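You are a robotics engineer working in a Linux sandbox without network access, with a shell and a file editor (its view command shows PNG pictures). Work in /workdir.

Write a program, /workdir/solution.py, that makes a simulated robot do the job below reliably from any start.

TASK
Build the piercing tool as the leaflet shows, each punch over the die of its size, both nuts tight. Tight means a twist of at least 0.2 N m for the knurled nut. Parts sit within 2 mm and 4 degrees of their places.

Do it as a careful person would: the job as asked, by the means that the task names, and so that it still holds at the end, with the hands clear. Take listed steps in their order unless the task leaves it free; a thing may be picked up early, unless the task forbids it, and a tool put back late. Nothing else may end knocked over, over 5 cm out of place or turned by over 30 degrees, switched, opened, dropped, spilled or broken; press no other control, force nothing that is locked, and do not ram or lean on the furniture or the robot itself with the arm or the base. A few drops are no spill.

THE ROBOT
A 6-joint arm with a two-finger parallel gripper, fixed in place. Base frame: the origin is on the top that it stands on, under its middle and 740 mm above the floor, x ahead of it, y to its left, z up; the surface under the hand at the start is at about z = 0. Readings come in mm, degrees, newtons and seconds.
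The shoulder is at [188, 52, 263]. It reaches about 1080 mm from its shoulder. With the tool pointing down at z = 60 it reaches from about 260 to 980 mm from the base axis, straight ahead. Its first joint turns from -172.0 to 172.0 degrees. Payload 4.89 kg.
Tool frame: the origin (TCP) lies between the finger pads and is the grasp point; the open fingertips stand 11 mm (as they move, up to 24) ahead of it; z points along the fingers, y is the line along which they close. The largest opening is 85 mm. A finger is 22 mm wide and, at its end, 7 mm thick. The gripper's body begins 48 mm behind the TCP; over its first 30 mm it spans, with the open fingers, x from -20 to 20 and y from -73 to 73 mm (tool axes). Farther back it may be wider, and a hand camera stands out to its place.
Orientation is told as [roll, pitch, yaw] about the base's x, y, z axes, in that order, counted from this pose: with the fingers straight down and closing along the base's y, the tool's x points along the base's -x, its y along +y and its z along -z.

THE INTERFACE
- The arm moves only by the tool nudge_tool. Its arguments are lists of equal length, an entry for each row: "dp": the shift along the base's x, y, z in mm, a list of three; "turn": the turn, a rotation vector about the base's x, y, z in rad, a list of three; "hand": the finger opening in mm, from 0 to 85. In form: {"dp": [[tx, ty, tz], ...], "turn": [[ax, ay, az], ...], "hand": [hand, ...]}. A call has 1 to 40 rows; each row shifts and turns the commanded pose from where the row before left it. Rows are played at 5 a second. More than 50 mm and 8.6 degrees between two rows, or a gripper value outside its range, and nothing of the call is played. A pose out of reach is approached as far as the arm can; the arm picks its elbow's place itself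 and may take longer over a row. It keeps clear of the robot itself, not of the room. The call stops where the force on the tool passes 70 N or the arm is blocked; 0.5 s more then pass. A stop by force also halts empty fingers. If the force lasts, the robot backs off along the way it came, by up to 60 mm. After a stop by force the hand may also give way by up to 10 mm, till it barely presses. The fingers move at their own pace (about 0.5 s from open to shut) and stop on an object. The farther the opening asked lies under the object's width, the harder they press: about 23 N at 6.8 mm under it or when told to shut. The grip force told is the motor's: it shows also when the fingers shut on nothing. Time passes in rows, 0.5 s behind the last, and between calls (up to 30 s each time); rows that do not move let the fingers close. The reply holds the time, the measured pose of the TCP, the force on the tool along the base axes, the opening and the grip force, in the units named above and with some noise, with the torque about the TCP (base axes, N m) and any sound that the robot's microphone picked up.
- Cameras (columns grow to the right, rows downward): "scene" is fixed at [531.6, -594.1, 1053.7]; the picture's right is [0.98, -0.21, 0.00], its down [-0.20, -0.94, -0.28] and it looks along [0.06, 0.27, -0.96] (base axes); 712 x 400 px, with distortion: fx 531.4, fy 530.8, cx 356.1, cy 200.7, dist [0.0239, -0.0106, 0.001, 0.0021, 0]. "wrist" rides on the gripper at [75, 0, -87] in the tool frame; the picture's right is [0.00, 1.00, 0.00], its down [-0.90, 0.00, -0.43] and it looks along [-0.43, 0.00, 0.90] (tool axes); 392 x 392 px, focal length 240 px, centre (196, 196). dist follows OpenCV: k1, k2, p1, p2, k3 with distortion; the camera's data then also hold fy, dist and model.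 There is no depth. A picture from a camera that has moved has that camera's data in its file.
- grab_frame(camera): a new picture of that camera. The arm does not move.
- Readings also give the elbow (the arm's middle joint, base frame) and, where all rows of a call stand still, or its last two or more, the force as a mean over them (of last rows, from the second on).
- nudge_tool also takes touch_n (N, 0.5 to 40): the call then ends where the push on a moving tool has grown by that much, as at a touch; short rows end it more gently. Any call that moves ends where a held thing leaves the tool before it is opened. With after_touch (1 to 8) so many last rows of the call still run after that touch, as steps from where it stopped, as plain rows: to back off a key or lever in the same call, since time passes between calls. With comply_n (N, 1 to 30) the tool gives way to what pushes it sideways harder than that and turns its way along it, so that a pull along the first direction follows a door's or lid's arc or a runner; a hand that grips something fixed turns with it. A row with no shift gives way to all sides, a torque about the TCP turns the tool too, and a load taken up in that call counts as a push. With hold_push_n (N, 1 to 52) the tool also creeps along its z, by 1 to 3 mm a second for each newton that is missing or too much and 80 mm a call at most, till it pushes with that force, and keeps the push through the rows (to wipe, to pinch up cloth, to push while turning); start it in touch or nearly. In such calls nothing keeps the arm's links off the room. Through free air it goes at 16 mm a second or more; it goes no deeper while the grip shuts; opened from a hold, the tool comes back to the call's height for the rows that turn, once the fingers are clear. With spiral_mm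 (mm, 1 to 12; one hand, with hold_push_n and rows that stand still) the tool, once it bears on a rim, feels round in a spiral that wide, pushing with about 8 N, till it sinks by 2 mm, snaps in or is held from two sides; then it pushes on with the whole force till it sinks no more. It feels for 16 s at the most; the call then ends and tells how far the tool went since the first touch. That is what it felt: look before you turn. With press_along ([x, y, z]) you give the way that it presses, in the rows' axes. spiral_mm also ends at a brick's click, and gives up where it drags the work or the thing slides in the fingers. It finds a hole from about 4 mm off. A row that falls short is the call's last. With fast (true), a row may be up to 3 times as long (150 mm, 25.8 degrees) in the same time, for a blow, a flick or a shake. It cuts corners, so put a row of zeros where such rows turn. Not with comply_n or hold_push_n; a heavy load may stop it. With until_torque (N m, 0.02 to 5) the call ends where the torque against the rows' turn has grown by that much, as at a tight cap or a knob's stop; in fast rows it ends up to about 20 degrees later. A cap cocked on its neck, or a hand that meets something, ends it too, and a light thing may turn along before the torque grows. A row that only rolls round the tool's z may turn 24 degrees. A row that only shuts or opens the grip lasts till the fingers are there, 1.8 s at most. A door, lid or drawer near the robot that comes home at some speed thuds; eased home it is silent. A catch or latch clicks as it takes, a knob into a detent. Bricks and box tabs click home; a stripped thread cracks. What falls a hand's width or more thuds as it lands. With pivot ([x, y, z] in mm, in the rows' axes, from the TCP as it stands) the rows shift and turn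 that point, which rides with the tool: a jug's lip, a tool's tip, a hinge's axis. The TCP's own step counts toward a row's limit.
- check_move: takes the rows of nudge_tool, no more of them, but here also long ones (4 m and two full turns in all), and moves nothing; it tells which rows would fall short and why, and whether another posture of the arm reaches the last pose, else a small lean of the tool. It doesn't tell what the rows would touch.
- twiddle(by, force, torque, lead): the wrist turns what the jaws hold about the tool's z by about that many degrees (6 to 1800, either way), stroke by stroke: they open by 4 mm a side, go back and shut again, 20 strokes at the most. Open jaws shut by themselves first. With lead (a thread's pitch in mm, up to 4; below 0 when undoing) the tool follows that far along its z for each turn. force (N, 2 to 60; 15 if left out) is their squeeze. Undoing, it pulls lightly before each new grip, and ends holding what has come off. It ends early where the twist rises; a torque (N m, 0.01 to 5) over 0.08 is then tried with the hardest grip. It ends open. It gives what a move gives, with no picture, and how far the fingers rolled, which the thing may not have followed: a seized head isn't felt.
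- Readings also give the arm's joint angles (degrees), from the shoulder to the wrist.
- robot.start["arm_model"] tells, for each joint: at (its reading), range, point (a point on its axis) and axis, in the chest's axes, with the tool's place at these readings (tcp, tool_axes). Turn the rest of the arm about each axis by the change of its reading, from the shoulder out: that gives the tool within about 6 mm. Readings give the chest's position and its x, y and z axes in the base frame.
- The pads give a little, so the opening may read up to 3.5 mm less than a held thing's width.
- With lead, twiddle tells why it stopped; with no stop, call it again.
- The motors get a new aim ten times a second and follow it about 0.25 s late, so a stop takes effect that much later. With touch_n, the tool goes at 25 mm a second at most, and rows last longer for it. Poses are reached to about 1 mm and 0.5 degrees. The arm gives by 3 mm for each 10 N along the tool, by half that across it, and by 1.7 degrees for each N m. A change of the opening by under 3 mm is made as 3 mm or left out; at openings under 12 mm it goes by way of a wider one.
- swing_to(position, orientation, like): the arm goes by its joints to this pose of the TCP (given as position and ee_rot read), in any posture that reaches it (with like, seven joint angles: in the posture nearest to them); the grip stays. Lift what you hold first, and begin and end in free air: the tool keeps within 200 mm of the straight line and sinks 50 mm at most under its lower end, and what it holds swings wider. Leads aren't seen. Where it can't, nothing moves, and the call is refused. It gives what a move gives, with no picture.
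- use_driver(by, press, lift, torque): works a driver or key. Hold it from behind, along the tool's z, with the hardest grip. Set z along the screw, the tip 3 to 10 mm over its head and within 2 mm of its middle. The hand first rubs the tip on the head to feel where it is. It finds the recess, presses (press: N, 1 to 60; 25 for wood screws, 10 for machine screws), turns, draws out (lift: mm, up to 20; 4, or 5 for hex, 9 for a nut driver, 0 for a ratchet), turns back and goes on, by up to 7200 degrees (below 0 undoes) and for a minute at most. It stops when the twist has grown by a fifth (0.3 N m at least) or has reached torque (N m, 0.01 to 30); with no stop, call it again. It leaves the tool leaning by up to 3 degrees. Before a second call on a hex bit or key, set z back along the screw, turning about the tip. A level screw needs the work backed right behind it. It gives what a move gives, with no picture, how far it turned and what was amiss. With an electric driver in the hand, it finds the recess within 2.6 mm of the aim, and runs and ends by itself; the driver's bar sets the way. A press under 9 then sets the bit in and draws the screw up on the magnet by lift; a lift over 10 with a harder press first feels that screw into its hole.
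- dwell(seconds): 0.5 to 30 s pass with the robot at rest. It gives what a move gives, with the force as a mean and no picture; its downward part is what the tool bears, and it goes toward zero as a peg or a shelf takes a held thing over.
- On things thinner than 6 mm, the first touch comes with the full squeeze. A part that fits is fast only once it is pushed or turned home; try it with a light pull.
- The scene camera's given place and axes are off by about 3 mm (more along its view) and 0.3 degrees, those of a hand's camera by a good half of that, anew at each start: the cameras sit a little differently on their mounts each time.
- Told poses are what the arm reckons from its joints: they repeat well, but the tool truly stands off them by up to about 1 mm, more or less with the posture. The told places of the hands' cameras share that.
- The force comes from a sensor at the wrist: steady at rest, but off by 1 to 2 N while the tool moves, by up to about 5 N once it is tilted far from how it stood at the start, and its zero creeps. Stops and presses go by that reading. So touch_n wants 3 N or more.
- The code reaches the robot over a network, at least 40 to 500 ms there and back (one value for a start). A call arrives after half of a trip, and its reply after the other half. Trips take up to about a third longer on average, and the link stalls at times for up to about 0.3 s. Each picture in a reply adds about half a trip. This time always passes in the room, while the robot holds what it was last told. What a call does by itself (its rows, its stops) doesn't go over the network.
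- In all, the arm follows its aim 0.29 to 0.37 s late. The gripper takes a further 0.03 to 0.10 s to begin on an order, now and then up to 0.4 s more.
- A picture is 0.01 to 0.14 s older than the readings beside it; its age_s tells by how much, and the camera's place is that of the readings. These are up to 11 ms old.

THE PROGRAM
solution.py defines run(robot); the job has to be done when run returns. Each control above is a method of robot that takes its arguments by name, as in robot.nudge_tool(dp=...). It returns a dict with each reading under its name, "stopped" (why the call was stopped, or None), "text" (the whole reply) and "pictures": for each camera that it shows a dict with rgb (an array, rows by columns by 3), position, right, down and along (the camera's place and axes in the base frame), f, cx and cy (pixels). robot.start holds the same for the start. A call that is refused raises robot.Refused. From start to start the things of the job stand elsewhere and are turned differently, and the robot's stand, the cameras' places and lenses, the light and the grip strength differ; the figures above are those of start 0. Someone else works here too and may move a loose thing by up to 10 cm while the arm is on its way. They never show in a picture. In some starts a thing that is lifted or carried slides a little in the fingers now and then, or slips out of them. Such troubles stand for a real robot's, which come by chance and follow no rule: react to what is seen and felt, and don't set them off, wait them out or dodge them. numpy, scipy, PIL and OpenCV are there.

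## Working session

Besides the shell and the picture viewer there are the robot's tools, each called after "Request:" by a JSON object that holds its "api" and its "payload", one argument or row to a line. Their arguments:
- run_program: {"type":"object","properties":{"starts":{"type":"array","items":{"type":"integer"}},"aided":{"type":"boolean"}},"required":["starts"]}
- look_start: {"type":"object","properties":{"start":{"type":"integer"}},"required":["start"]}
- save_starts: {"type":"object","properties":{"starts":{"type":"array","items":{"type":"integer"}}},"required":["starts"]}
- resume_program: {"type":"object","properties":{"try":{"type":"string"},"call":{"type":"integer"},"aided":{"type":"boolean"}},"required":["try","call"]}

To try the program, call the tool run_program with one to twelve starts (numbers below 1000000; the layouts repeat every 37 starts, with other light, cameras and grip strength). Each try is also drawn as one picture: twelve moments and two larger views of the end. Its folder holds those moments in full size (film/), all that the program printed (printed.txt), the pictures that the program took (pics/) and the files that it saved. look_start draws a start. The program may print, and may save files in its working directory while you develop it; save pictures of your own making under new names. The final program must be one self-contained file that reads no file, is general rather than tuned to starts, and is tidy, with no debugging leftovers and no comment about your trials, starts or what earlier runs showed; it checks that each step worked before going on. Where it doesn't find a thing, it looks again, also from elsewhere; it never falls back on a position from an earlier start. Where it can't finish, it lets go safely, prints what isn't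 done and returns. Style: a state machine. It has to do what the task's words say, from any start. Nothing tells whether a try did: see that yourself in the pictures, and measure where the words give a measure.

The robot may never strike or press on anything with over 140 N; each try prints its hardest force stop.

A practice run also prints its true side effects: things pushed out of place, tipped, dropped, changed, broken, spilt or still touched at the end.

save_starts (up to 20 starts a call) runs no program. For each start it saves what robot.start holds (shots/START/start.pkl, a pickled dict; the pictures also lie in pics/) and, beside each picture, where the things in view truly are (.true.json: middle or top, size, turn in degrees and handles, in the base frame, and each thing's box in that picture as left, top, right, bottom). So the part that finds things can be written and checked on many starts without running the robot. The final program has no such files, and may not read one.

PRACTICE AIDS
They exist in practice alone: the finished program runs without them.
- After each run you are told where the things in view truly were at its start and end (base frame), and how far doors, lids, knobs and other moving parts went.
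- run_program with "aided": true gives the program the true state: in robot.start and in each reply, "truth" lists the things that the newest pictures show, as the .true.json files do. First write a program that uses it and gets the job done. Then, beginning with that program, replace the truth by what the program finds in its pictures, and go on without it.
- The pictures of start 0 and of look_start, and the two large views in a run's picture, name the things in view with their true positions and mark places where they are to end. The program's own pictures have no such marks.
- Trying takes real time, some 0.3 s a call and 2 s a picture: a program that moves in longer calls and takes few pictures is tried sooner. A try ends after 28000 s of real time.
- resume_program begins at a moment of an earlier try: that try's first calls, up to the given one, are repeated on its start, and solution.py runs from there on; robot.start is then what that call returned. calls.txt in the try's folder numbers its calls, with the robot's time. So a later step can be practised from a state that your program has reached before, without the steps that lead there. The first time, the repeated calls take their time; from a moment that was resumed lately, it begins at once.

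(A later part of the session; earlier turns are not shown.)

Request:
{"api": "resume_program", "payload": {
  "try": "015_start0",
  "call": 327,
  "aided": true
}}

```text
start 0: the program ran to its end; ended at 609 s after 43 calls; force stops 0; side effects: punch medium is still touched; picture: runs/016_start0/film.png
truly, at the start (base frame, mm): guide pillar middle [750.0, -240.0, 48.0], turned 0.0 degrees; guide pillar middle [795.0, -240.0, 48.0], turned 0.0 degrees; small die bush middle [926.0, -433.0, 9.0], turned -23.0 degrees; medium die bush middle [771.0, -297.0, 9.0], turned -175.0 degrees; large die bush middle [906.0, -186.0, 9.0], turned -30.0 degrees; die plate middle [270.0, -298.0, 15.0], turned 0.0 degrees; stripper plate middle [272.0, -445.0, 15.0], turned 3.0 degrees; die spring middle [701.0, -448.0, 15.0], turned 85.0 degrees; die spring middle [606.0, -140.0, 15.0], turned -159.0 degrees; punch plate middle [270.0, -224.0, 29.0], turned 0.0 degrees; small punch middle [885.0, -240.0, 31.0], turned 0.0 degrees; medium punch middle [660.0, -498.0, 27.0], turned -105.0 degrees; large punch middle [816.0, -395.0, 27.0], turned -152.0 degrees; backing plate middle [503.0, -465.0, 5.0], turned -121.0 degrees; knurled nut middle [677.0, -232.0, 9.0], turned 14.0 degrees; knurled nut middle [724.0, -301.0, 9.0], turned -60.0 degrees
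truly, at the end (base frame, mm): guide pillar middle [622.0, -330.0, 48.0], turned -14.0 degrees; guide pillar middle [478.0, -330.0, 48.0], turned -30.0 degrees; die plate middle [550.0, -330.0, 27.0], turned 0.0 degrees; stripper plate middle [550.0, -330.0, 36.0], turned 0.0 degrees; punch plate middle [550.0, -330.0, 90.0], turned 0.0 degrees; small punch middle [526.0, -330.0, 63.0], turned -28.0 degrees; medium punch middle [543.0, -329.0, 129.0], turned -171.0 degrees; large punch middle [816.0, -395.0, 27.0], turned -152.0 degrees; backing plate middle [503.0, -465.0, 5.0], turned -121.0 degrees; knurled nut middle [677.0, -232.0, 9.0], turned 14.0 degrees; knurled nut middle [724.0, -301.0, 9.0], turned -60.0 degrees; tool bolster middle [550.0, -330.0, 11.0], turned 0.0 degrees; piercing tool leaflet middle [648.0, -10.0, 133.0], turned -1.0 degrees
ex [ 1. -0.  0.] top [ 547.9 -330.8  153.3]
-2.5  0.0 | at -2.6  0.1 -> -2.6  0.1 z -1.7 F -0.2  0.7  5.4
-2.0  0.0 | at -2.5 -0.1 -> -1.6 -0.3 z -2.0 F -0.6  0.8  7.8
-1.5  0.0 | at -1.2  0.6 -> -1.3  0.3 z -1.8 F  1.0  1.1  9.5
-1.0  0.0 | at -1.2  0.2 -> -0.4 -0.3 z -2.2 F  0.2  1.2 11.6
-0.5  0.0 | at -1.2  0.4 -> -1.2  0.1 z -2.2 F  0.6  0.7  9.1
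 0.0  0.0 | at -0.4 -0.1 ->  0.1 -0.4 z -2.3 F  0.6 -0.4  9.4
 0.5  0.0 | at  0.1  0.7 ->  1.4 -0.3 z -2.7 F  1.4  0.3 10.5
 1.0  0.0 | at -0.3  1.4 ->  0.8  0.4 z -2.8 F  1.5  0.3 10.4
 1.5  0.0 | at  0.2  0.4 ->  1.6  0.4 z -3.5 F  1.3  0.0 10.1
 2.0  0.0 | at  0.6  0.6 ->  1.7 -0.1 z -3.6 F  1.2  0.6 10.4
 2.5  0.0 | at  1.1  0.2 ->  2.0 -0.2 z -3.9 F  0.7  0.8 10.1
 0.0 -2.0 | at -0.6 -1.5 ->  0.2 -1.8 z -3.5 F  0.4  0.9  9.8
 0.0 -1.5 | at -0.9 -1.7 -> -0.2 -1.4 z -3.8 F  0.8  0.5  7.2
 0.0 -1.0 | at -0.4 -0.8 -> -0.1 -0.9 z -4.0 F -0.8  0.7  5.3
 0.0 -0.5 | at -0.0 -0.1 -> -0.1 -0.0 z -3.6 F -0.7  0.8  3.5
 0.0  0.0 | at -0.0 -0.2 -> -0.0 -0.3 z -3.6 F -0.2  0.8  3.3
 0.0  0.5 | at -0.1  0.8 -> -0.1  0.7 z -3.7 F  0.4 -0.2  1.2
 0.0  1.0 | at  0.2  0.8 -> -0.1  0.8 z -3.4 F -0.4 -0.6  0.9
 0.0  1.5 | at -0.0  1.3 -> -0.1  1.5 z -2.9 F -0.4  0.1  0.0
 0.0  2.0 | at -0.0  1.9 ->  0.3  1.8 z -3.2 F  0.5  0.5 -0.1
0.5713035559718566 [11.1 -0.  -3.9] 12.490388261307855
```

```bash
cd /workdir && cat src/a_head.py
```

```text
"""Build the piercing tool as its leaflet shows.

The program is a state machine (class Job).  It surveys the bench, calibrates
the hand camera on the bolster and then, for each part in the leaflet's order,
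finds it, picks it up, seats it and checks it with a picture.

Lengths are in mm and forces in N.  Poses are 4 x 4 matrices in the base frame.
The frame of a part lies in the middle of its underside, with z up.
"""
from dataclasses import dataclass
from functools import lru_cache

import cv2
import numpy as np
from scipy.spatial.transform import Rotation

UP = np.array([0.0, 0.0, 1.0])
ALL_ROUND = tuple(range(0, 360, 15))


# ---------------------------------------------------------------- geometry

def unit(v):
    v = np.asarray(v, float)
    return v / np.maximum(np.linalg.norm(v, axis=-1, keepdims=True), 1e-12)


def frame(axes=np.eye(3), origin=(0, 0, 0)):
    pose = np.eye(4)
    pose[:3, :3], pose[:3, 3] = axes, origin
    return pose


def shift(x=0.0, y=0.0, z=0.0):
    return frame(origin=(x, y, z))


def turn(axis, degrees):
    return frame(Rotation.from_euler(axis, degrees, degrees=True).as_matrix())


def twist(motion):
    """The pose for a shift (first three numbers) and a rotation vector."""
    return frame(cv2.Rodrigues(np.array(motion[3:], float))[0], motion[:3])


def inverse(pose):
    return frame(pose[:3, :3].T, -pose[:3, :3].T @ pose[:3, 3])


def apply(pose, points):
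    return np.asarray(points, float) @ pose[:3, :3].T + pose[:3, 3]


def moved(pose, offset):
    return frame(pose[:3, :3], pose[:3, 3] + offset)


def spun(pose, spins):
    return np.array([pose @ turn("z", spin) for spin in spins])


def angle(a, b):
    """Degrees between two directions."""
    return float(np.degrees(np.arccos(np.clip(unit(a) @ unit(b), -1, 1))))


def apart(a, b):
    return float(np.linalg.norm(a[:3, 3] - b[:3, 3]))


def swing(a, b):
    """The shortest rotation that takes direction a to direction b."""
    return twist(np.r_[0, 0, 0, unit(np.cross(a, b)) * np.radians(angle(a, b))])


def ramp(value, low, high):
    return np.clip((value - low) / (high - low), 0, 1)


class Solid:
    """A box, or a cylinder along z, centred in its frame."""

    def __init__(self, pose, half, round_=False):
        self.pose, self.half, self.round = pose, np.array(half, float), round_
        self.ball = np.append(pose[:3, 3], np.sqrt(self.half @ self.half))

    @classmethod
    def box(cls, x, y, z):
        low, high = np.sort(np.array([x, y, z], float)).T
        return cls(frame(origin=(low + high) / 2), (high - low) / 2)

    @classmethod
    def rod(cls, radius, foot, top, x=0.0, y=0.0):
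        return cls(shift(x, y, (foot + top) / 2), (radius, radius, (top - foot) / 2), True)

    def at(self, pose):
        return Solid(pose @ self.pose, self.half, self.round)

    def hull(self, grow=0.0):
        """Points whose convex hull is the solid."""
        a = np.radians(np.arange(0, 360, 30))
        rim = np.c_[np.cos(a), np.sin(a)] if self.round else [(1, 1), (1, -1), (-1, 1), (-1, -1)]
        points = np.array([(x, y, z) for x, y in rim for z in (-1, 1)])
        return apply(self.pose, points * (self.half + grow))

    def distance(self, points):
        q = np.abs((points - self.pose[:3, 3]) @ self.pose[:3, :3])
        if self.round:
            q = np.stack([np.hypot(q[..., 0], q[..., 1]), q[..., 2]], -1) - self.half[1:]
        else:
            q = q - self.half
        return np.linalg.norm(np.maximum(q, 0), axis=-1) + np.minimum(q.max(-1), 0)

    def hides(self, points, eye, grow=0.0):
        """Which of the points lie behind the solid, seen from the eye."""
        half = self.half + grow
        start, ray = (eye - self.pose[:3, 3]) @ self.pose[:3, :3], (points - eye) @ self.pose[:3, :3]
        ray[np.abs(ray) < 1e-9] = 1e-9
        a, b = (-half - start) / ray, (half - start) / ray
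        enter = np.maximum(np.minimum(a, b).max(1), 0)
        leave = np.minimum(np.maximum(a, b).min(1), 1)
        hit = enter < leave
        if self.round:
            nearest = -(ray[:, :2] @ start[:2]) / (ray[:, :2] ** 2).sum(1)
            t = np.minimum(np.maximum(nearest, enter), leave)
            hit &= np.linalg.norm(start[:2] + t[:, None] * ray[:, :2], axis=1) < half[0]
        return hit


def placed(solids, pose):
    return [solid.at(pose) for solid in solids]


@lru_cache(None)
def circle(radius, z, x=0.0, spacing=1.5):
    """Points and tangents of a level circle."""
    a = np.linspace(0, 2 * np.pi, max(14, int(2 * np.pi * radius / spacing)), endpoint=False)
    return (np.c_[x + radius * np.cos(a), radius * np.sin(a), np.full(len(a), z)],
            np.c_[-np.sin(a), np.cos(a), np.zeros(len(a))])


def line(a, b, spacing=3.0):
    """Points and tangents of a straight edge, short of its corners."""
    a, b = np.array(a, float), np.array(b, float)
    count = max(2, int(np.linalg.norm(b - a) / spacing))
    t = (np.arange(count) + 1) / (count + 1)
    return a + t[:, None] * (b - a), np.tile(unit(b - a), (count, 1))


def flanks(radius, foot, top, eye, x=0.0):
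    """The two outlines of an upright cylinder, seen from the eye."""
    spread = np.arccos(min(radius / max(np.hypot(eye[0] - x, eye[1]), 1e-6), 1))
    sides = np.arctan2(eye[1], eye[0] - x) + np.array([spread, -spread])
    spots = np.c_[x + radius * np.cos(sides), radius * np.sin(sides)]
    spacing = 2.0 / max(np.hypot(eye[0] - x, eye[1]) / np.linalg.norm(eye), 0.05)
    return [line((*spot, foot), (*spot, top), spacing) for spot in spots]


@lru_cache(None)
def rectangle(x, y, z):
    corners = [(x[0], y[0], z), (x[1], y[0], z), (x[1], y[1], z), (x[0], y[1], z)]
    return tuple(line(a, b) for a, b in zip(corners, corners[1:] + corners[:1]))


# ---------------------------------------------------------------- the parts

class Turned:
    """A round part: a stack of (radius, foot, top) sections, perhaps bored.

    The fingers take it by its last section.  Its holds are the heights down to
    which they may reach, best first.  Its twins are the turns that leave it
    unchanged, its falls the poses in which it comes to lie (or to lean, tipped
    by so many degrees); its footprint and margin are those of it lying.
    """

    def __init__(self, name, finish, sections, holds, bore=0.0, chamfer=0.0, tipped=None):
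        self.name, self.finish, self.sections, self.holds = name, finish, sections, holds
        self.bore, self.chamfer = bore, chamfer
        self.radius, self.neck, self.height = sections[-1]
        self.width = 2 * self.radius
        self.solids = [Solid.rod(*section) for section in sections]
        self.opaque = [Solid.rod(r, foot + chamfer, top - chamfer) for r, foot, top in sections]
        self.flipped = shift(z=self.height) @ turn("y", 180)
        self.twins = np.vstack([spun(way, ALL_ROUND) for way in (np.eye(4), self.flipped)[:1 if self.neck else 2]])
        half, stem = self.height / 2, self.radius - sections[0][0]
        droop = np.degrees(np.arctan2(stem, self.neck)) if self.neck > half else 0.0
        self.lying = shift(self.neck - half, 0, self.radius) @ turn("y", 90 - droop) @ shift(z=-self.neck)
        self.falls = [self.lying]
        if tipped:
            edge = shift(sections[0][0])
            self.falls.append(shift(-4) @ turn("y", tipped) @ inverse(edge))
        self.footprint = [(foot - half, top - half, -r, r) for r, foot, top in sections]
        self.margin = [(-half - 7, half + 7, -self.radius - 7, self.radius + 7)]

    def edges(self, eye):
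        curves = [circle(self.radius - self.chamfer, self.height)] if self.chamfer else []
        for radius, foot, top in self.sections:
            curves += flanks(radius, foot + self.chamfer, top - self.chamfer, eye)
            curves += [circle(radius, foot + self.chamfer), circle(radius, top - self.chamfer)]
        if self.bore:
            curves += [circle(self.bore, 0), circle(self.bore, self.height)]
        return curves


class Coil(Turned):
    """A spring of round wire, whose outlines lie short of its ends by the chamfer."""

    def edges(self, eye):
        ends = self.chamfer, self.height - self.chamfer
        return flanks(self.radius, *ends, eye) + [circle(r, z) for r in (self.radius, self.bore) for z in ends]


class Plate:
    """A flat part with (x, diameter) holes and studs along its middle line.

    Seen from above it fills its footprint and leaves its margin bare.
    """

    holds = (2.0, 4.0, 5.5)

    def __init__(self, name, finish, size, holes=(), studs=(), bevel=0.2, flange=0.0):
        self.name, self.finish, self.holes, self.studs, self.bevel = name, finish, holes, studs, bevel
        self.length, self.width, self.height = size
        self.twins = spun(np.eye(4), (0, 180) if all((-x, d) in holes for x, d in holes) else (0,))
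        x, y = self.length / 2, self.width / 2
        self.footprint, self.margin = [(-x, x, -y, y)], [(-x - 12, x + 12, -y - 12, y + 12)]
        self.solids = [Solid.box((-x, x), (-y, y), (0, self.height))]
        self.solids += [Solid.rod(STUD_RADIUS, self.height, STUD_TOP, at) for at in studs]
        self.solids += [Solid.box((-x - flange, x + flange), (-y, y), (0, 5))] if flange else []
        self.opaque = self.solids

    def edges(self, eye):
        x, y = self.length / 2 - self.bevel, self.width / 2 - self.bevel
        curves = list(rectangle((-x, x), (-y, y), self.height))
        curves += [circle(d / 2, self.height, at, 2.0) for at, d in self.holes]
        for at in self.studs:
            curves += flanks(STUD_RADIUS, self.height, STUD_TOP, eye, at)
        return curves


class Rails:
    """The two bars on which plates are laid out."""

    name, finish, height = "rails", "cream", 10.0
    footprint = [(-145, 145, y - 6, y + 6) for y in (-54, 54)]
    margin = [(-160, 160, y - 18, y + 18) for y in (-54, 54)]
    solids = opaque = [Solid.box(bar[:2], bar[2:], (0, 10)) for bar in footprint]

    def edges(self, eye):
        return [edge for bar in self.footprint for edge in rectangle(bar[:2], bar[2:], self.height)]


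class Leaflet:
    """The leaning board; its frame lies in the middle of its lower edge."""

    name, finish, height = "leaflet", "print", 2.0
    board = shift(z=4) @ turn("x", 60.8)
    footprint = [(-210, 210, 0, 40)]
    margin = [(-250, 250, -20, 0), (-250, -215, 0, 30), (215, 250, 0, 30)]
    solids = opaque = [Solid.box((-210, 210), (0, 297), (-4, 0)).at(board),
                       Solid.box((-210, 210), (3, 193), (0, 2))]

    def edges(self, eye):
        return [(apply(self.board, points), tangents @ self.board[:3, :3].T)
                for points, tangents in rectangle((-210, 210), (0, 297), 0)]


STUD_RADIUS, STUD_TOP = 3.0, 38.0
THREAD_PITCH = 1.0
PILLAR_X = (-72.0, 72.0)
STUD_X = (-46.0, 46.0)
STATION_X = (-23.5, -2.0, 24.0)
SIZES = {"small": 6.0, "medium": 9.0, "large": 12.0}


def tool_holes(pillar, over):
    """Two pillar holes and three stations, each so much wider than its punch."""
    return ([(x, pillar) for x in PILLAR_X]
            + [(x, size + over) for x, size in zip(STATION_X, SIZES.values())])


LEAFLET, RAILS = Leaflet(), Rails()
HOLDER = Plate("holder", "cream", (210, 36, 26), [(-90, 18), (-45, 18), (0, 14), (45, 8), (90, 11)], flange=13.0)
HOLDER_FLOOR = 4.0
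BOLSTER = Plate("bolster", "green", (210, 90, 22), tool_holes(17.0, 9.0))
DIE_PLATE = Plate("die plate", "steel", (180, 46, 9), tool_holes(17.2, 9.4))
STRIPPER = Plate("stripper plate", "yellow", (180, 46, 10), tool_holes(17.2, 1.2))
PUNCH_PLATE = Plate("punch plate", "black", (180, 46, 10), tool_holes(17.2, 1.0), STUD_X, bevel=0.6)
BACKING = Plate("backing plate", "blue", (122, 40, 10), [(x, 7.4) for x in STUD_X])
PILLAR = Turned("guide pillar", "steel", [(8, 0, 87)], (60, 36), chamfer=2.0)
SPRING = Coil("die spring", "yellow", [(13.3, 0, 30)], (6, 2), bore=8.7, chamfer=3.0)
NUT = Turned("knurled nut", "yellow", [(7, 0, 7.5), (12.35, 7.5, 18)], (7, 2), bore=3.8, chamfer=0.15, tipped=49.0)
BUSHES = [Turned(f"{name} die bush", "steel", [(size / 2 + 4, 0, 17)], (9.5, 1.5), size / 2 + 0.2, 0.85)
          for name, size in SIZES.items()]
PUNCHES = [Turned(f"{name} punch", "steel", [(size / 2, 0, 43), (size / 2 + 3, 43, 53)], (46.2, 42, 33.5), chamfer=0.5)
           for name, size in SIZES.items()]
UNKNOWN = Turned("unknown thing", "steel", [(30, 0, 20)], ())
PLATES = [BACKING, STRIPPER, PUNCH_PLATE, DIE_PLATE]
TURNED = [PILLAR, SPRING, NUT, *BUSHES, *PUNCHES]


@dataclass
class Seat:
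    """A part's place over the bolster: its foot enters at the mouth and ends at z."""

    shape: object
    x: float
    z: float
    mouth: float
    host: object = BOLSTER


PLATE_Z = 70.7
SEATS = [
    *(Seat(PILLAR, x, 4, 22) for x in PILLAR_X),
    *(Seat(bush, x, 14, 22) for bush, x in zip(BUSHES, STATION_X)),
    Seat(DIE_PLATE, 0, 22, 91),
    Seat(STRIPPER, 0, 31, 91),
    *(Seat(SPRING, x, 41, 91) for x in PILLAR_X),
    Seat(PUNCH_PLATE, 0, PLATE_Z, 91),
    *(Seat(punch, x, 35.7, 81, PUNCH_PLATE) for punch, x in zip(PUNCHES, STATION_X)),
    Seat(BACKING, 0, 88.7, 109, PUNCH_PLATE),
    *(Seat(NUT, x, 104.8, 109, PUNCH_PLATE) for x in STUD_X),
]
```

```bash
cd /workdir && cat src/b_vision.py src/c_bench.py
```

```text
# ---------------------------------------------------------------- pictures

class View:
    """A picture with its camera, ready for colour and edge measurements."""

    def __init__(self, picture, blockers=(), mount=np.eye(4)):
        axes = np.array([picture["right"], picture["down"], picture["along"]], float).T
        self.told = frame(Rotation.from_matrix(axes).as_matrix(), picture["position"])
        self.camera = self.told @ mount
        self.focal = np.array([picture["f"], picture.get("fy", picture["f"])], float)
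        self.centre = np.array([picture["cx"], picture["cy"]], float) - 0.5
        self.dist = np.array(picture.get("dist", np.zeros(5)), float)
        self.blockers = list(blockers)
        self.rgb = np.asarray(picture["rgb"], np.float32)[..., :3]
        self.size = np.array(self.rgb.shape[1::-1])
        red, green, blue = cv2.split(cv2.GaussianBlur(self.rgb, (0, 0), 0.7))
        level = (red + green + blue) / 3
        channels = np.dstack([level, 0.8 * (red - blue), green - (red + blue) / 2])
        self.gx = cv2.Scharr(channels, cv2.CV_32F, 1, 0) / 32
        self.gy = cv2.Scharr(channels, cv2.CV_32F, 0, 1) / 32
        self.faint = 1.5 + 1.2 * float(np.median(np.linalg.norm(self.gx, axis=2)))
        red, green, blue = np.log(red + 8), np.log(green + 8), np.log(blue + 8)
        tone = np.dstack([(red + green + blue) / 3, red - blue, green - (red + blue) / 2])
        wood = (np.abs(tone[..., 1] - 0.52) < 0.26) & (np.abs(tone[..., 2] - 0.03) < 0.07)
        self.tone = tone - (np.median(tone[wood], 0) if wood.any() else np.zeros(3, np.float32))

    @property
    def eye(self):
        return self.camera[:3, 3]

    def project(self, points):
        q = (np.asarray(points, float) - self.eye) @ self.camera[:3, :3]
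        xy = q[..., :2] / np.maximum(q[..., 2:], 1.0)
        if self.dist.any():
            k1, k2, p1, p2, k3 = self.dist[:5]
            x, y = np.moveaxis(np.clip(xy, -1.3, 1.3), -1, 0)
            r2 = x * x + y * y
            gain = 1 + r2 * (k1 + r2 * (k2 + r2 * k3))
            xy = np.stack([x * gain + 2 * p1 * x * y + p2 * (r2 + 2 * x * x),
                           y * gain + p1 * (r2 + 2 * y * y) + 2 * p2 * x * y], -1)
        return xy * self.focal + self.centre

    def scale(self, point):
        """Pixels for each mm at that point."""
        return self.focal[0] / np.linalg.norm(point - self.eye)

    def along_sight(self, point, z):
        """The point at height z that shows in the same place as the given one."""
        return self.eye + (point - self.eye) * (z - self.eye[2]) / (point[2] - self.eye[2])

    def sees(self, points, others=()):
        uv = self.project(points)
        seen = ((uv > 3) & (uv < self.size - 4)).all(1)
        solids = [*self.blockers, *others]
        if solids and seen.any():
            middle = points[seen].mean(0)
            extent = np.linalg.norm(points[seen] - middle, axis=1).max()
            balls, ray = np.array([solid.ball for solid in solids]), middle - self.eye
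            t = np.clip((balls[:, :3] - self.eye) @ ray / (ray @ ray), 0, 1)
            miss = np.linalg.norm(self.eye + t[:, None] * ray - balls[:, :3], axis=1) - balls[:, 3]
            for k in np.flatnonzero(miss < extent + 2):
                seen &= ~solids[k].hides(points, self.eye, 0.7)
        return seen

    def cover(self, solids, grow=0.0):
        """A mask of the pixels that the solids take up."""
        mask = np.zeros(self.rgb.shape[:2], np.uint8)
        for solid in solids:
            uv = np.clip(self.project(solid.hull(grow)), -3000, 3000)
            cv2.fillConvexPoly(mask, cv2.convexHull(np.round(uv).astype(np.int32)), 1)
        return mask > 0

    def colour(self, finish):
        """How much each pixel looks like that finish (0 to 1), judged against the bench."""
        light, warm, green = cv2.split(self.tone)
        grey = ramp(-warm, 0.14, 0.3) * ramp(warm, -0.8, -0.65) * ramp(-green, -0.11, -0.06)
        if finish == "steel":
            return grey * ramp(light, -0.7, -0.3)
        if finish == "black":
            return grey * ramp(-light, 0.05, 0.35)
        if finish == "cream":
            return grey * ramp(light, 0.1, 0.35) * ramp(warm, -0.46, -0.38)
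        if finish == "yellow":
            return ramp(green, 0.05, 0.11) * ramp(warm, -0.35, -0.22)
        if finish == "green":
            return ramp(green, 0.08, 0.14) * ramp(-warm, 0.3, 0.42)
        if finish == "blue":
            return ramp(-warm, 0.7, 0.9)
        wood = ramp(-np.abs(warm), -0.26, -0.16) * ramp(-np.abs(green), -0.08, -0.05)
        return wood if finish == "wood" else 1 - wood

    def sample(self, image, uv, smooth=cv2.INTER_LINEAR):
        uv = np.asarray(uv, np.float32)
        return cv2.remap(image, uv if uv.ndim == 3 else uv[None], None, smooth)


class Plan:
    """A level square of the room, onto which views are laid flat."""

    def __init__(self, views, centre, reach, z, step, known=()):
        offsets = np.arange(-reach, reach + step, step)
        x, y = np.meshgrid(centre[0] + offsets, centre[1] + offsets)
        self.points, self.step = np.dstack([x, y, np.full_like(x, z)]), step
        self.layers = []
        for view in views:
            free = ~(view.cover(view.blockers, 2) | view.cover(known, 1))
            uv = view.project(self.points).astype(np.float32)
            near = 400 / np.linalg.norm(self.points - view.eye, axis=2)
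            self.layers.append((view, uv, view.sample(free.astype(np.float32), uv) * near ** 4))
        self.seen = sum(weight for _, _, weight in self.layers)

    def colour(self, finish):
        total = sum(view.sample(view.colour(finish), uv) * weight for view, uv, weight in self.layers)
        return (total / (self.seen + 1e-4)).astype(np.float32)

    def stencil(self, boxes, yaw, size):
        """A mask of the (x0, x1, y0, y1) boxes, turned by the yaw."""
        n = int(size / self.step) + 1
        y, x = np.mgrid[-n:n + 1, -n:n + 1] * self.step
        c, s = np.cos(np.radians(yaw)), np.sin(np.radians(yaw))
        u, v = c * x + s * y, c * y - s * x
        inside = np.max([np.min([u - x0, x1 - u, v - y0, y1 - v], 0) for x0, x1, y0, y1 in boxes], 0)
        return ramp(inside, -self.step / 2, self.step / 2).astype(np.float32)

    def blur(self, image, mm):
        return cv2.GaussianBlur(image, (0, 0), mm / self.step)


def correlate(image, kernel):
    return cv2.filter2D(image, -1, kernel, borderType=cv2.BORDER_CONSTANT)


def find_flat(shape, plan, count=3):
    """The likeliest poses of a thing that lies flat on the bench, judged by its colour in the plan."""
    like = plan.colour(shape.finish)
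    contrast = like - plan.colour("wood")
    size = np.hypot(*np.abs(shape.margin).reshape(-1, 2, 2).max((0, 2)))

    def respond(yaw):
        inside = plan.stencil(shape.footprint, yaw, size)
        outside = plan.stencil(shape.margin, yaw, size) * (1 - inside)
        merit = correlate(contrast, inside / inside.sum() - 0.7 * outside / outside.sum())
        return merit * (correlate(like, outside / outside.sum()) < 0.3) if isinstance(shape, Turned) else merit

    yaws = np.arange(0, 180 if isinstance(shape, (Plate, Rails)) else 360, min(450 / size, 15))
    merit = np.array([respond(yaw) for yaw in yaws])
    merit[:, plan.blur(like, min(size / 2, 35)) < 0.03] = 0
    rest = shift(z=-shape.radius if isinstance(shape, Turned) else -shape.height)
    poses = []
    while len(poses) < count and merit.max() > 0.5:
        k, row, column = np.unravel_index(merit.argmax(), merit.shape)
        spot = plan.points[row, column]
        poses.append(shift(*spot) @ turn("z", yaws[k]) @ rest)
        merit[:, np.linalg.norm(plan.points - spot, axis=2) < 0.5 * size] = 0
    return poses


def find_blobs(finish, plan, size=9.0):
    """Points of the plan that show small round patches of that finish."""
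    smooth = plan.blur(plan.colour(finish), size)
    xx, xy, yy = (cv2.Sobel(smooth, -1, *order) / 4 for order in ((2, 0), (1, 1), (0, 2)))
    roundness = -((xx + yy) / 2 + np.hypot((xx - yy) / 2, xy)) * (size / plan.step) ** 2
    peaks = (roundness == cv2.dilate(roundness, np.ones((11, 11)))) & (roundness > 0.035)
    return plan.points[peaks & (plan.blur(plan.colour("wood"), 2 * size) > 0.2)]


def outline(shape, pose, view, others=()):
    """The edge points and tangents that the view shows, and their share of all."""
    eye = apply(inverse(pose), view.eye)
    points, tangents = (np.vstack(part) for part in zip(*shape.edges(eye)))
    own = np.ones(len(points), bool)
    for solid in shape.opaque:
        own &= ~solid.hides(points, eye, -0.1)
    points, tangents = points[own], tangents[own]
    seen = view.sees(apply(pose, points), others)
    return points[seen], tangents[seen], seen.sum() / max(len(seen), 1)


def normals(view, pose, points, tangents):
    uv = view.project(apply(pose, points))
    along = unit(view.project(apply(pose, points + 0.1 * tangents)) - uv)
    return uv, along[:, ::-1] * (1, -1)


def nearest_edges(view, uv, normal, reach):
    """Across each outline point: the offset of the picture's edge, and how sure it is."""
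    steps = np.arange(-reach - 0.5, reach + 0.6, 0.25)
    xy = uv[:, None] + steps[:, None] * normal[:, None]
    gx, gy = (view.sample(g, xy, cv2.INTER_CUBIC) for g in (view.gx, view.gy))
    nx, ny = normal[:, 0, None, None], normal[:, 1, None, None]
    across = np.linalg.norm(gx * nx + gy * ny, axis=2)
    along = np.linalg.norm(gy * nx - gx * ny, axis=2)
    left, middle, right = across[:, :-2], across[:, 1:-1], across[:, 2:]
    sure = middle ** 2 / (middle ** 2 + 3 * along[:, 1:-1] ** 2 + view.faint ** 2)
    sure *= (middle > left) & (middle >= right)
    merit = sure * middle ** 0.3 * np.exp(-0.5 * (steps[1:-1] / (0.7 * reach)) ** 2)
    pick = np.arange(len(uv)), merit.argmax(1)
    bend = np.minimum(left[pick] - 2 * middle[pick] + right[pick], -1e-6)
    fine = np.clip(0.5 * (left[pick] - right[pick]) / bend, -0.5, 0.5)
    return steps[1:-1][pick[1]] + 0.25 * fine, sure[pick]


def slide(shape, pose, view, reach, others=()):
    """Shift a pose over the bench to where its outline lies best on the picture's edges."""
    points, tangents, _ = outline(shape, pose, view, others)
    if len(points) < 8:
        return -1.0, pose
    thin = slice(None, None, len(points) // 200 + 1)
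    uv, normal = normals(view, pose, points[thin], tangents[thin])
    top = apply(pose, (0, 0, shape.height))
    offsets = np.arange(-reach, reach + 0.01, max(0.8 / view.scale(top), reach / 14))
    shifts = np.array([(x, y, 0) for x in offsets for y in offsets])
    xy = uv[None] + (view.project(top + shifts) - view.project(top))[:, None]
    gx, gy = view.sample(view.gx, xy), view.sample(view.gy, xy)
    nx, ny = normal[:, :1].astype(np.float32), normal[:, 1:].astype(np.float32)
    across, along = ((gx * nx + gy * ny) ** 2).sum(2), ((gy * nx - gx * ny) ** 2).sum(2)
    merit = ((across - along) / (across + along + (2 * view.faint) ** 2)).mean(1)
    return float(merit.max()), moved(pose, shifts[merit.argmax()])


def edge_equations(shape, pose, view, reach, basis, others=()):
    """Weighted linear equations for a small twist of the pose in the basis frame."""
    points, tangents, _ = outline(shape, pose, view, others)
    if len(points) < 4:
        return np.zeros((0, 6)), np.zeros(0)
    uv, normal = normals(view, pose, points, tangents)
    offset, sure = nearest_edges(view, uv, normal, reach)
    local = apply(inverse(basis) @ pose, points)
    motions = [np.tile(axis, (len(local), 1)) for axis in np.eye(3)]
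    motions += [np.cross(axis, local) for axis in np.eye(3)]
    slopes = np.array([((view.project(apply(basis, local + 1e-4 * m)) - uv) * normal).sum(1) / 1e-4
                       for m in motions]).T
    weight = np.sqrt(sure / (1 + (offset / (0.35 * reach)) ** 2))
    return slopes * weight[:, None], offset * weight


def agreement(shape, pose, view, others=()):
    """How well the outline lies on edges (0 to 1), and the share of it that is in view."""
    points, tangents, share = outline(shape, pose, view, others)
    if len(points) < 8:
        return 0.0, 0.0
    offset, sure = nearest_edges(view, *normals(view, pose, points, tangents), 1.5)
    return float((sure * np.exp(-0.5 * (offset / 0.7) ** 2)).mean()), share


def fit(shape, pose, views, slack, others=(), basis=None, reaches=(3, 3, 2, 2, 1.5)):
    """Refine a pose on the pictures' edges.

    The slack tells how far it is expected to be off, along (mm) and about
    (degrees) the axes of the basis frame, which is the part's own if not given.
    """
    basis = pose if basis is None else basis
    stiffness = np.diag(1 / np.r_[slack[:3], np.radians(slack[3:])] ** 2)
    total, relative = np.zeros(6), inverse(basis) @ pose
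    for reach in reaches:
        rows = [edge_equations(shape, pose, view, reach, basis, others) for view in views]
        slopes, offsets = np.vstack([r[0] for r in rows]), np.concatenate([r[1] for r in rows])
        step = np.linalg.solve(slopes.T @ slopes + stiffness, slopes.T @ offsets - stiffness @ total)
        total += step
        basis = basis @ twist(step)
        pose = basis @ relative
    return frame(Rotation.from_matrix(pose[:3, :3]).as_matrix(), pose[:3, 3])


def calibrate(views, pose):
    """From several views of the bolster: its pose, and the hand camera's place on its mount."""
    mount, total = np.eye(4), np.zeros(12)
    slack = np.r_[20, 20, 0.5, np.radians([0.1, 0.1, 5]), 2, 2, 4, np.radians([0.3, 0.3, 0.3])]
    stiffness = np.diag(1 / slack ** 2)
    for reach in (5, 4, 3, 3, 2, 2, 1.5, 1.5):
        slopes, offsets = [], []
        for view in views:
            of_part, offset = edge_equations(BOLSTER, pose, view, reach, pose)
            of_camera = edge_equations(BOLSTER, pose, view, reach, view.camera)[0]
            slopes.append(np.c_[of_part, -of_camera])
            offsets.append(offset)
        slopes, offsets = np.vstack(slopes), np.concatenate(offsets)
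        step = np.linalg.solve(slopes.T @ slopes + stiffness, slopes.T @ offsets - stiffness @ total)
        total += step
        pose, mount = pose @ twist(step[:6]), mount @ twist(step[6:])
        for view in views:
            view.camera = view.told @ mount
    return pose, mount


# ---------------------------------------------------------------- what is where

@dataclass(eq=False)
class Thing:
    """A shape at a pose, with how well the pictures bear that out."""

    shape: object
    pose: np.ndarray
    score: float = 0.0

    @property
    def solids(self):
        return placed(self.shape.solids, self.pose)

    @property
    def middle(self):
        return apply(self.pose, (0, 0, self.shape.height / 2))

    @property
    def ceiling(self):
        return max(solid.hull()[:, 2].max() for solid in self.solids)


def solids_of(things):
    return [solid for thing in things for solid in thing.solids]


# How far a pose may be off, along (mm) and about (degrees) its three axes
LEVEL = (6, 6, 0.05, 0.02, 0.02, 5)
RESTING = (6, 6, 5, 6, 3, 5)
SEATED = (1.0, 1.0, 0.1, 0.05, 0.05, 0.4)
GRIPPED = (0.15, 0.15, 0.4, 0.05, 0.6, 0.05)
SLID = (0.2, 0.15, 2.0, 0.05, 3.0, 0.05)
FOUND = 0.42


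def showing(views, shape, pose, others):
    """The few views that show the shape best."""
    views = [view for view in views if (np.abs(view.project(pose[:3, 3]) / view.size - 0.5) < 0.6).all()]
    merit = [outline(shape, pose, view, others)[2] * view.scale(pose[:3, 3]) for view in views]
    return [views[k] for k in np.argsort(merit)[::-1][:3] if merit[k] > 0.45 * max(merit)]


def judged(shape, pose, views, others):
    scores, shares = np.array([agreement(shape, pose, view, others) for view in views]).T
    return Thing(shape, pose, float(scores @ shares / max(shares.sum(), 0.6)))


def located(thing, views, slack, others):
    """The thing as the views show it, close to its pose."""
    return judged(thing.shape, fit(thing.shape, thing.pose, views, slack, others), views, others)


def settle(shape, pose, views, others, slack, reach):
    """The thing that fits the views best within reach of that pose, either way round."""
    views = showing(views, shape, pose, others)
    if not views:
        return Thing(shape, pose)
    ways = spun(pose, (0, 180) if isinstance(shape, Plate) else (0,))
    ways = [slide(shape, way, views[0], reach, others)[1] for way in ways]
    if isinstance(shape, Turned):
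        basis = shift(*Thing(shape, ways[0]).middle)
        ways = [fit(shape, ways[0], views, slack, others, basis, (2.5, 2, 1.5))]
    else:
        ways = [fit(shape, way, views, slack, others, reaches=(5, 4, 3, 2, 1.5)) for way in ways]
    return best(judged(shape, way, views, others) for way in ways)


def best(things):
    return max(things, key=lambda thing: thing.score, default=None)


def find_fixture(shape, views, centre, reach, others=()):
    """The best match for something that stands level on the bench, or None."""
    plan = Plan(views, centre, reach, shape.height, 4.0, others)
    found = best(settle(shape, pose, views, others, LEVEL, 20) for pose in find_flat(shape, plan))
    return found if found and found.score > 0.7 * FOUND else None


def in_hand(held, tool, view):
    """The held thing anew, in the tool's frame: as it was gripped, unless the view shows that it slid."""
    def refined(pose, slack):
        return judged(shape, fit(shape, pose, [view], slack, basis=pad), [view], ())

    shape, level = held.shape, unit(np.cross(tool[:3, 1], UP))
    pad = frame(np.c_[level, np.cross(UP, level), UP], apply(tool, (0, 0, fingertip(shape.width) - 5)))
    slides = [(sink, tilt) for sink in np.arange(-9, 12, 1.5) for tilt in range(-18, 19, 3)]
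    slides += [(sink, side * tilt) for sink in (-3, 0, 3) for side in (-1, 1) for tilt in range(21, 100, 4)]
    guesses = [pad @ shift(z=-sink) @ turn("y", tilt) @ inverse(pad) @ tool @ held.pose for sink, tilt in slides]
    guesses.sort(key=lambda pose: -agreement(shape, pose, view)[0])
    kept, slid = refined(tool @ held.pose, GRIPPED), best(refined(pose, SLID) for pose in guesses[:5])
    found = slid if slid.score > max(kept.score + 0.1, 0.8 * FOUND) else kept
    return Thing(shape, inverse(tool) @ found.pose, found.score)


def fallen(shape, view, centre, reach, others):
    """The likeliest poses of a round part that has fallen over within reach of the centre."""
    poses = []
    yaws = range(0, 360, 15) if shape.height < 40 else (-6, 0, 6, 174, 180, 186)
    for spot in find_flat(shape, Plan([view], centre, reach + 50, shape.radius, 1.5, others), 4):
        for fall in shape.falls:
            matches = [slide(shape, way @ fall, view, 6, others) for way in spun(spot, yaws)]
            poses += [pose for _, pose in sorted(matches, key=lambda match: -match[0])[:2]]
    return poses


class Bench:
    """What is known of the bench: its fixtures, the loose parts and the tool built so far."""

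    def __init__(self):
        self.fixtures, self.loose, self.built = [], [], []
        self.mistaken = []

    def solids(self, without=None):
        return solids_of(thing for thing in self.fixtures + self.loose + self.built if thing is not without)

    def candidates(self, shape):
        return [thing for thing in self.loose if thing.shape is shape]

    def update(self, views, centre, reach, sought=None):
        """Find anew the loose parts within reach of the centre; the sought one may have fallen over."""
        def inside(thing):
            return thing.solids[0].distance(np.r_[centre[:2], thing.middle[2]]) < reach

        def in_sight(thing):
            return (thing.shape is sought and np.linalg.norm(thing.middle - centre) < 5) or any(
                outline(thing.shape, thing.pose, view, self.solids(thing))[2] > 0.6 for view in views)

        earlier = [thing for thing in self.loose if inside(thing) and in_sight(thing)]
        self.loose = [thing for thing in self.loose if thing not in earlier]
        for matches in (self.plates(views, centre, reach, earlier), self.in_holder(views),
                        self.turned(views, centre, reach, earlier, sought)):
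            self.accept(list(filter(inside, matches)), views, sought)

    def plates(self, views, centre, reach, earlier):
        fixed = solids_of(self.built + [thing for thing in self.fixtures if thing.shape is not RAILS])
        plan = Plan(views, centre, reach + 110, 15.0, 4.0, fixed)
        for shape in PLATES:
            if self.wanted(shape):
                for pose in [thing.pose for thing in earlier if thing.shape is shape] + find_flat(shape, plan):
                    yield settle(shape, pose, views, fixed, RESTING, 8)

    def in_holder(self, views):
        for holder in self.fixtures:
            for x, diameter in HOLDER.holes * (holder.shape is HOLDER):
                for shape in filter(self.wanted, (PILLAR, *PUNCHES)):
                    if 0 < diameter - 2 * shape.sections[0][0] < 3:
                        pose = shift(*apply(holder.pose, (x, 0, HOLDER_FLOOR)))
                        yield settle(shape, pose, views, self.solids(), LEVEL, 2)

    def turned(self, views, centre, reach, earlier, sought):
        known = self.solids()
        guesses = [(thing.shape, thing.pose) for thing in earlier if thing.shape in TURNED]
        for view in views:
            plan = Plan([view], view.along_sight(view.eye + view.camera[:3, 2], 15), 330, 15.0, 2.0, known)
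            for finish in ("steel", "yellow"):
                for blob in find_blobs(finish, plan):
                    for shape in (shape for shape in TURNED if shape.finish == finish and self.wanted(shape)):
                        pose = shift(*view.along_sight(blob, 0.9 * shape.height)[:2])
                        if not any(other is shape and apart(guess, pose) < 5 for other, guess in guesses):
                            guesses.append((shape, pose))
                        if shape is sought and shape.neck:
                            guesses.append((shape, shift(*view.along_sight(blob, 7)[:2]) @ shape.flipped))
            if sought in TURNED:
                guesses += [(sought, pose) for pose in fallen(sought, view, centre, reach, known)]
        for shape, pose in guesses:
            if np.linalg.norm(Thing(shape, pose).middle[:2] - centre[:2]) < reach + 30:
                yield settle(shape, pose, views, known, LEVEL, 7)

    def wanted(self, shape):
        """How many parts of that shape are still to be built in."""
        return sum(seat.shape is shape for seat in SEATS[len(self.built) - 1:])

    def accept(self, things, views, sought):
        """Take in the best matches that lie neither in nor behind others.

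        Spare ones have to be sure.  The sought one gets the benefit of the doubt, unless it was mistaken there before.
        """
        for thing in sorted(things, key=lambda thing: -thing.score):
            need = FOUND
            if len(self.candidates(thing.shape)) >= self.wanted(thing.shape):
                need += 0.12
            if thing.shape is sought:
                need += 0.07 * (sum(np.linalg.norm(thing.middle - spot) < 12 for spot in self.mistaken) - 1)
            others = solids_of(self.loose)
            if thing.score > need and all(solid.distance(thing.middle) > 5 for solid in others):
                shown = showing(views, thing.shape, thing.pose, others)
                if shown and judged(thing.shape, thing.pose, shown, others).score > 0.8 * need:
                    self.loose.append(thing)
```

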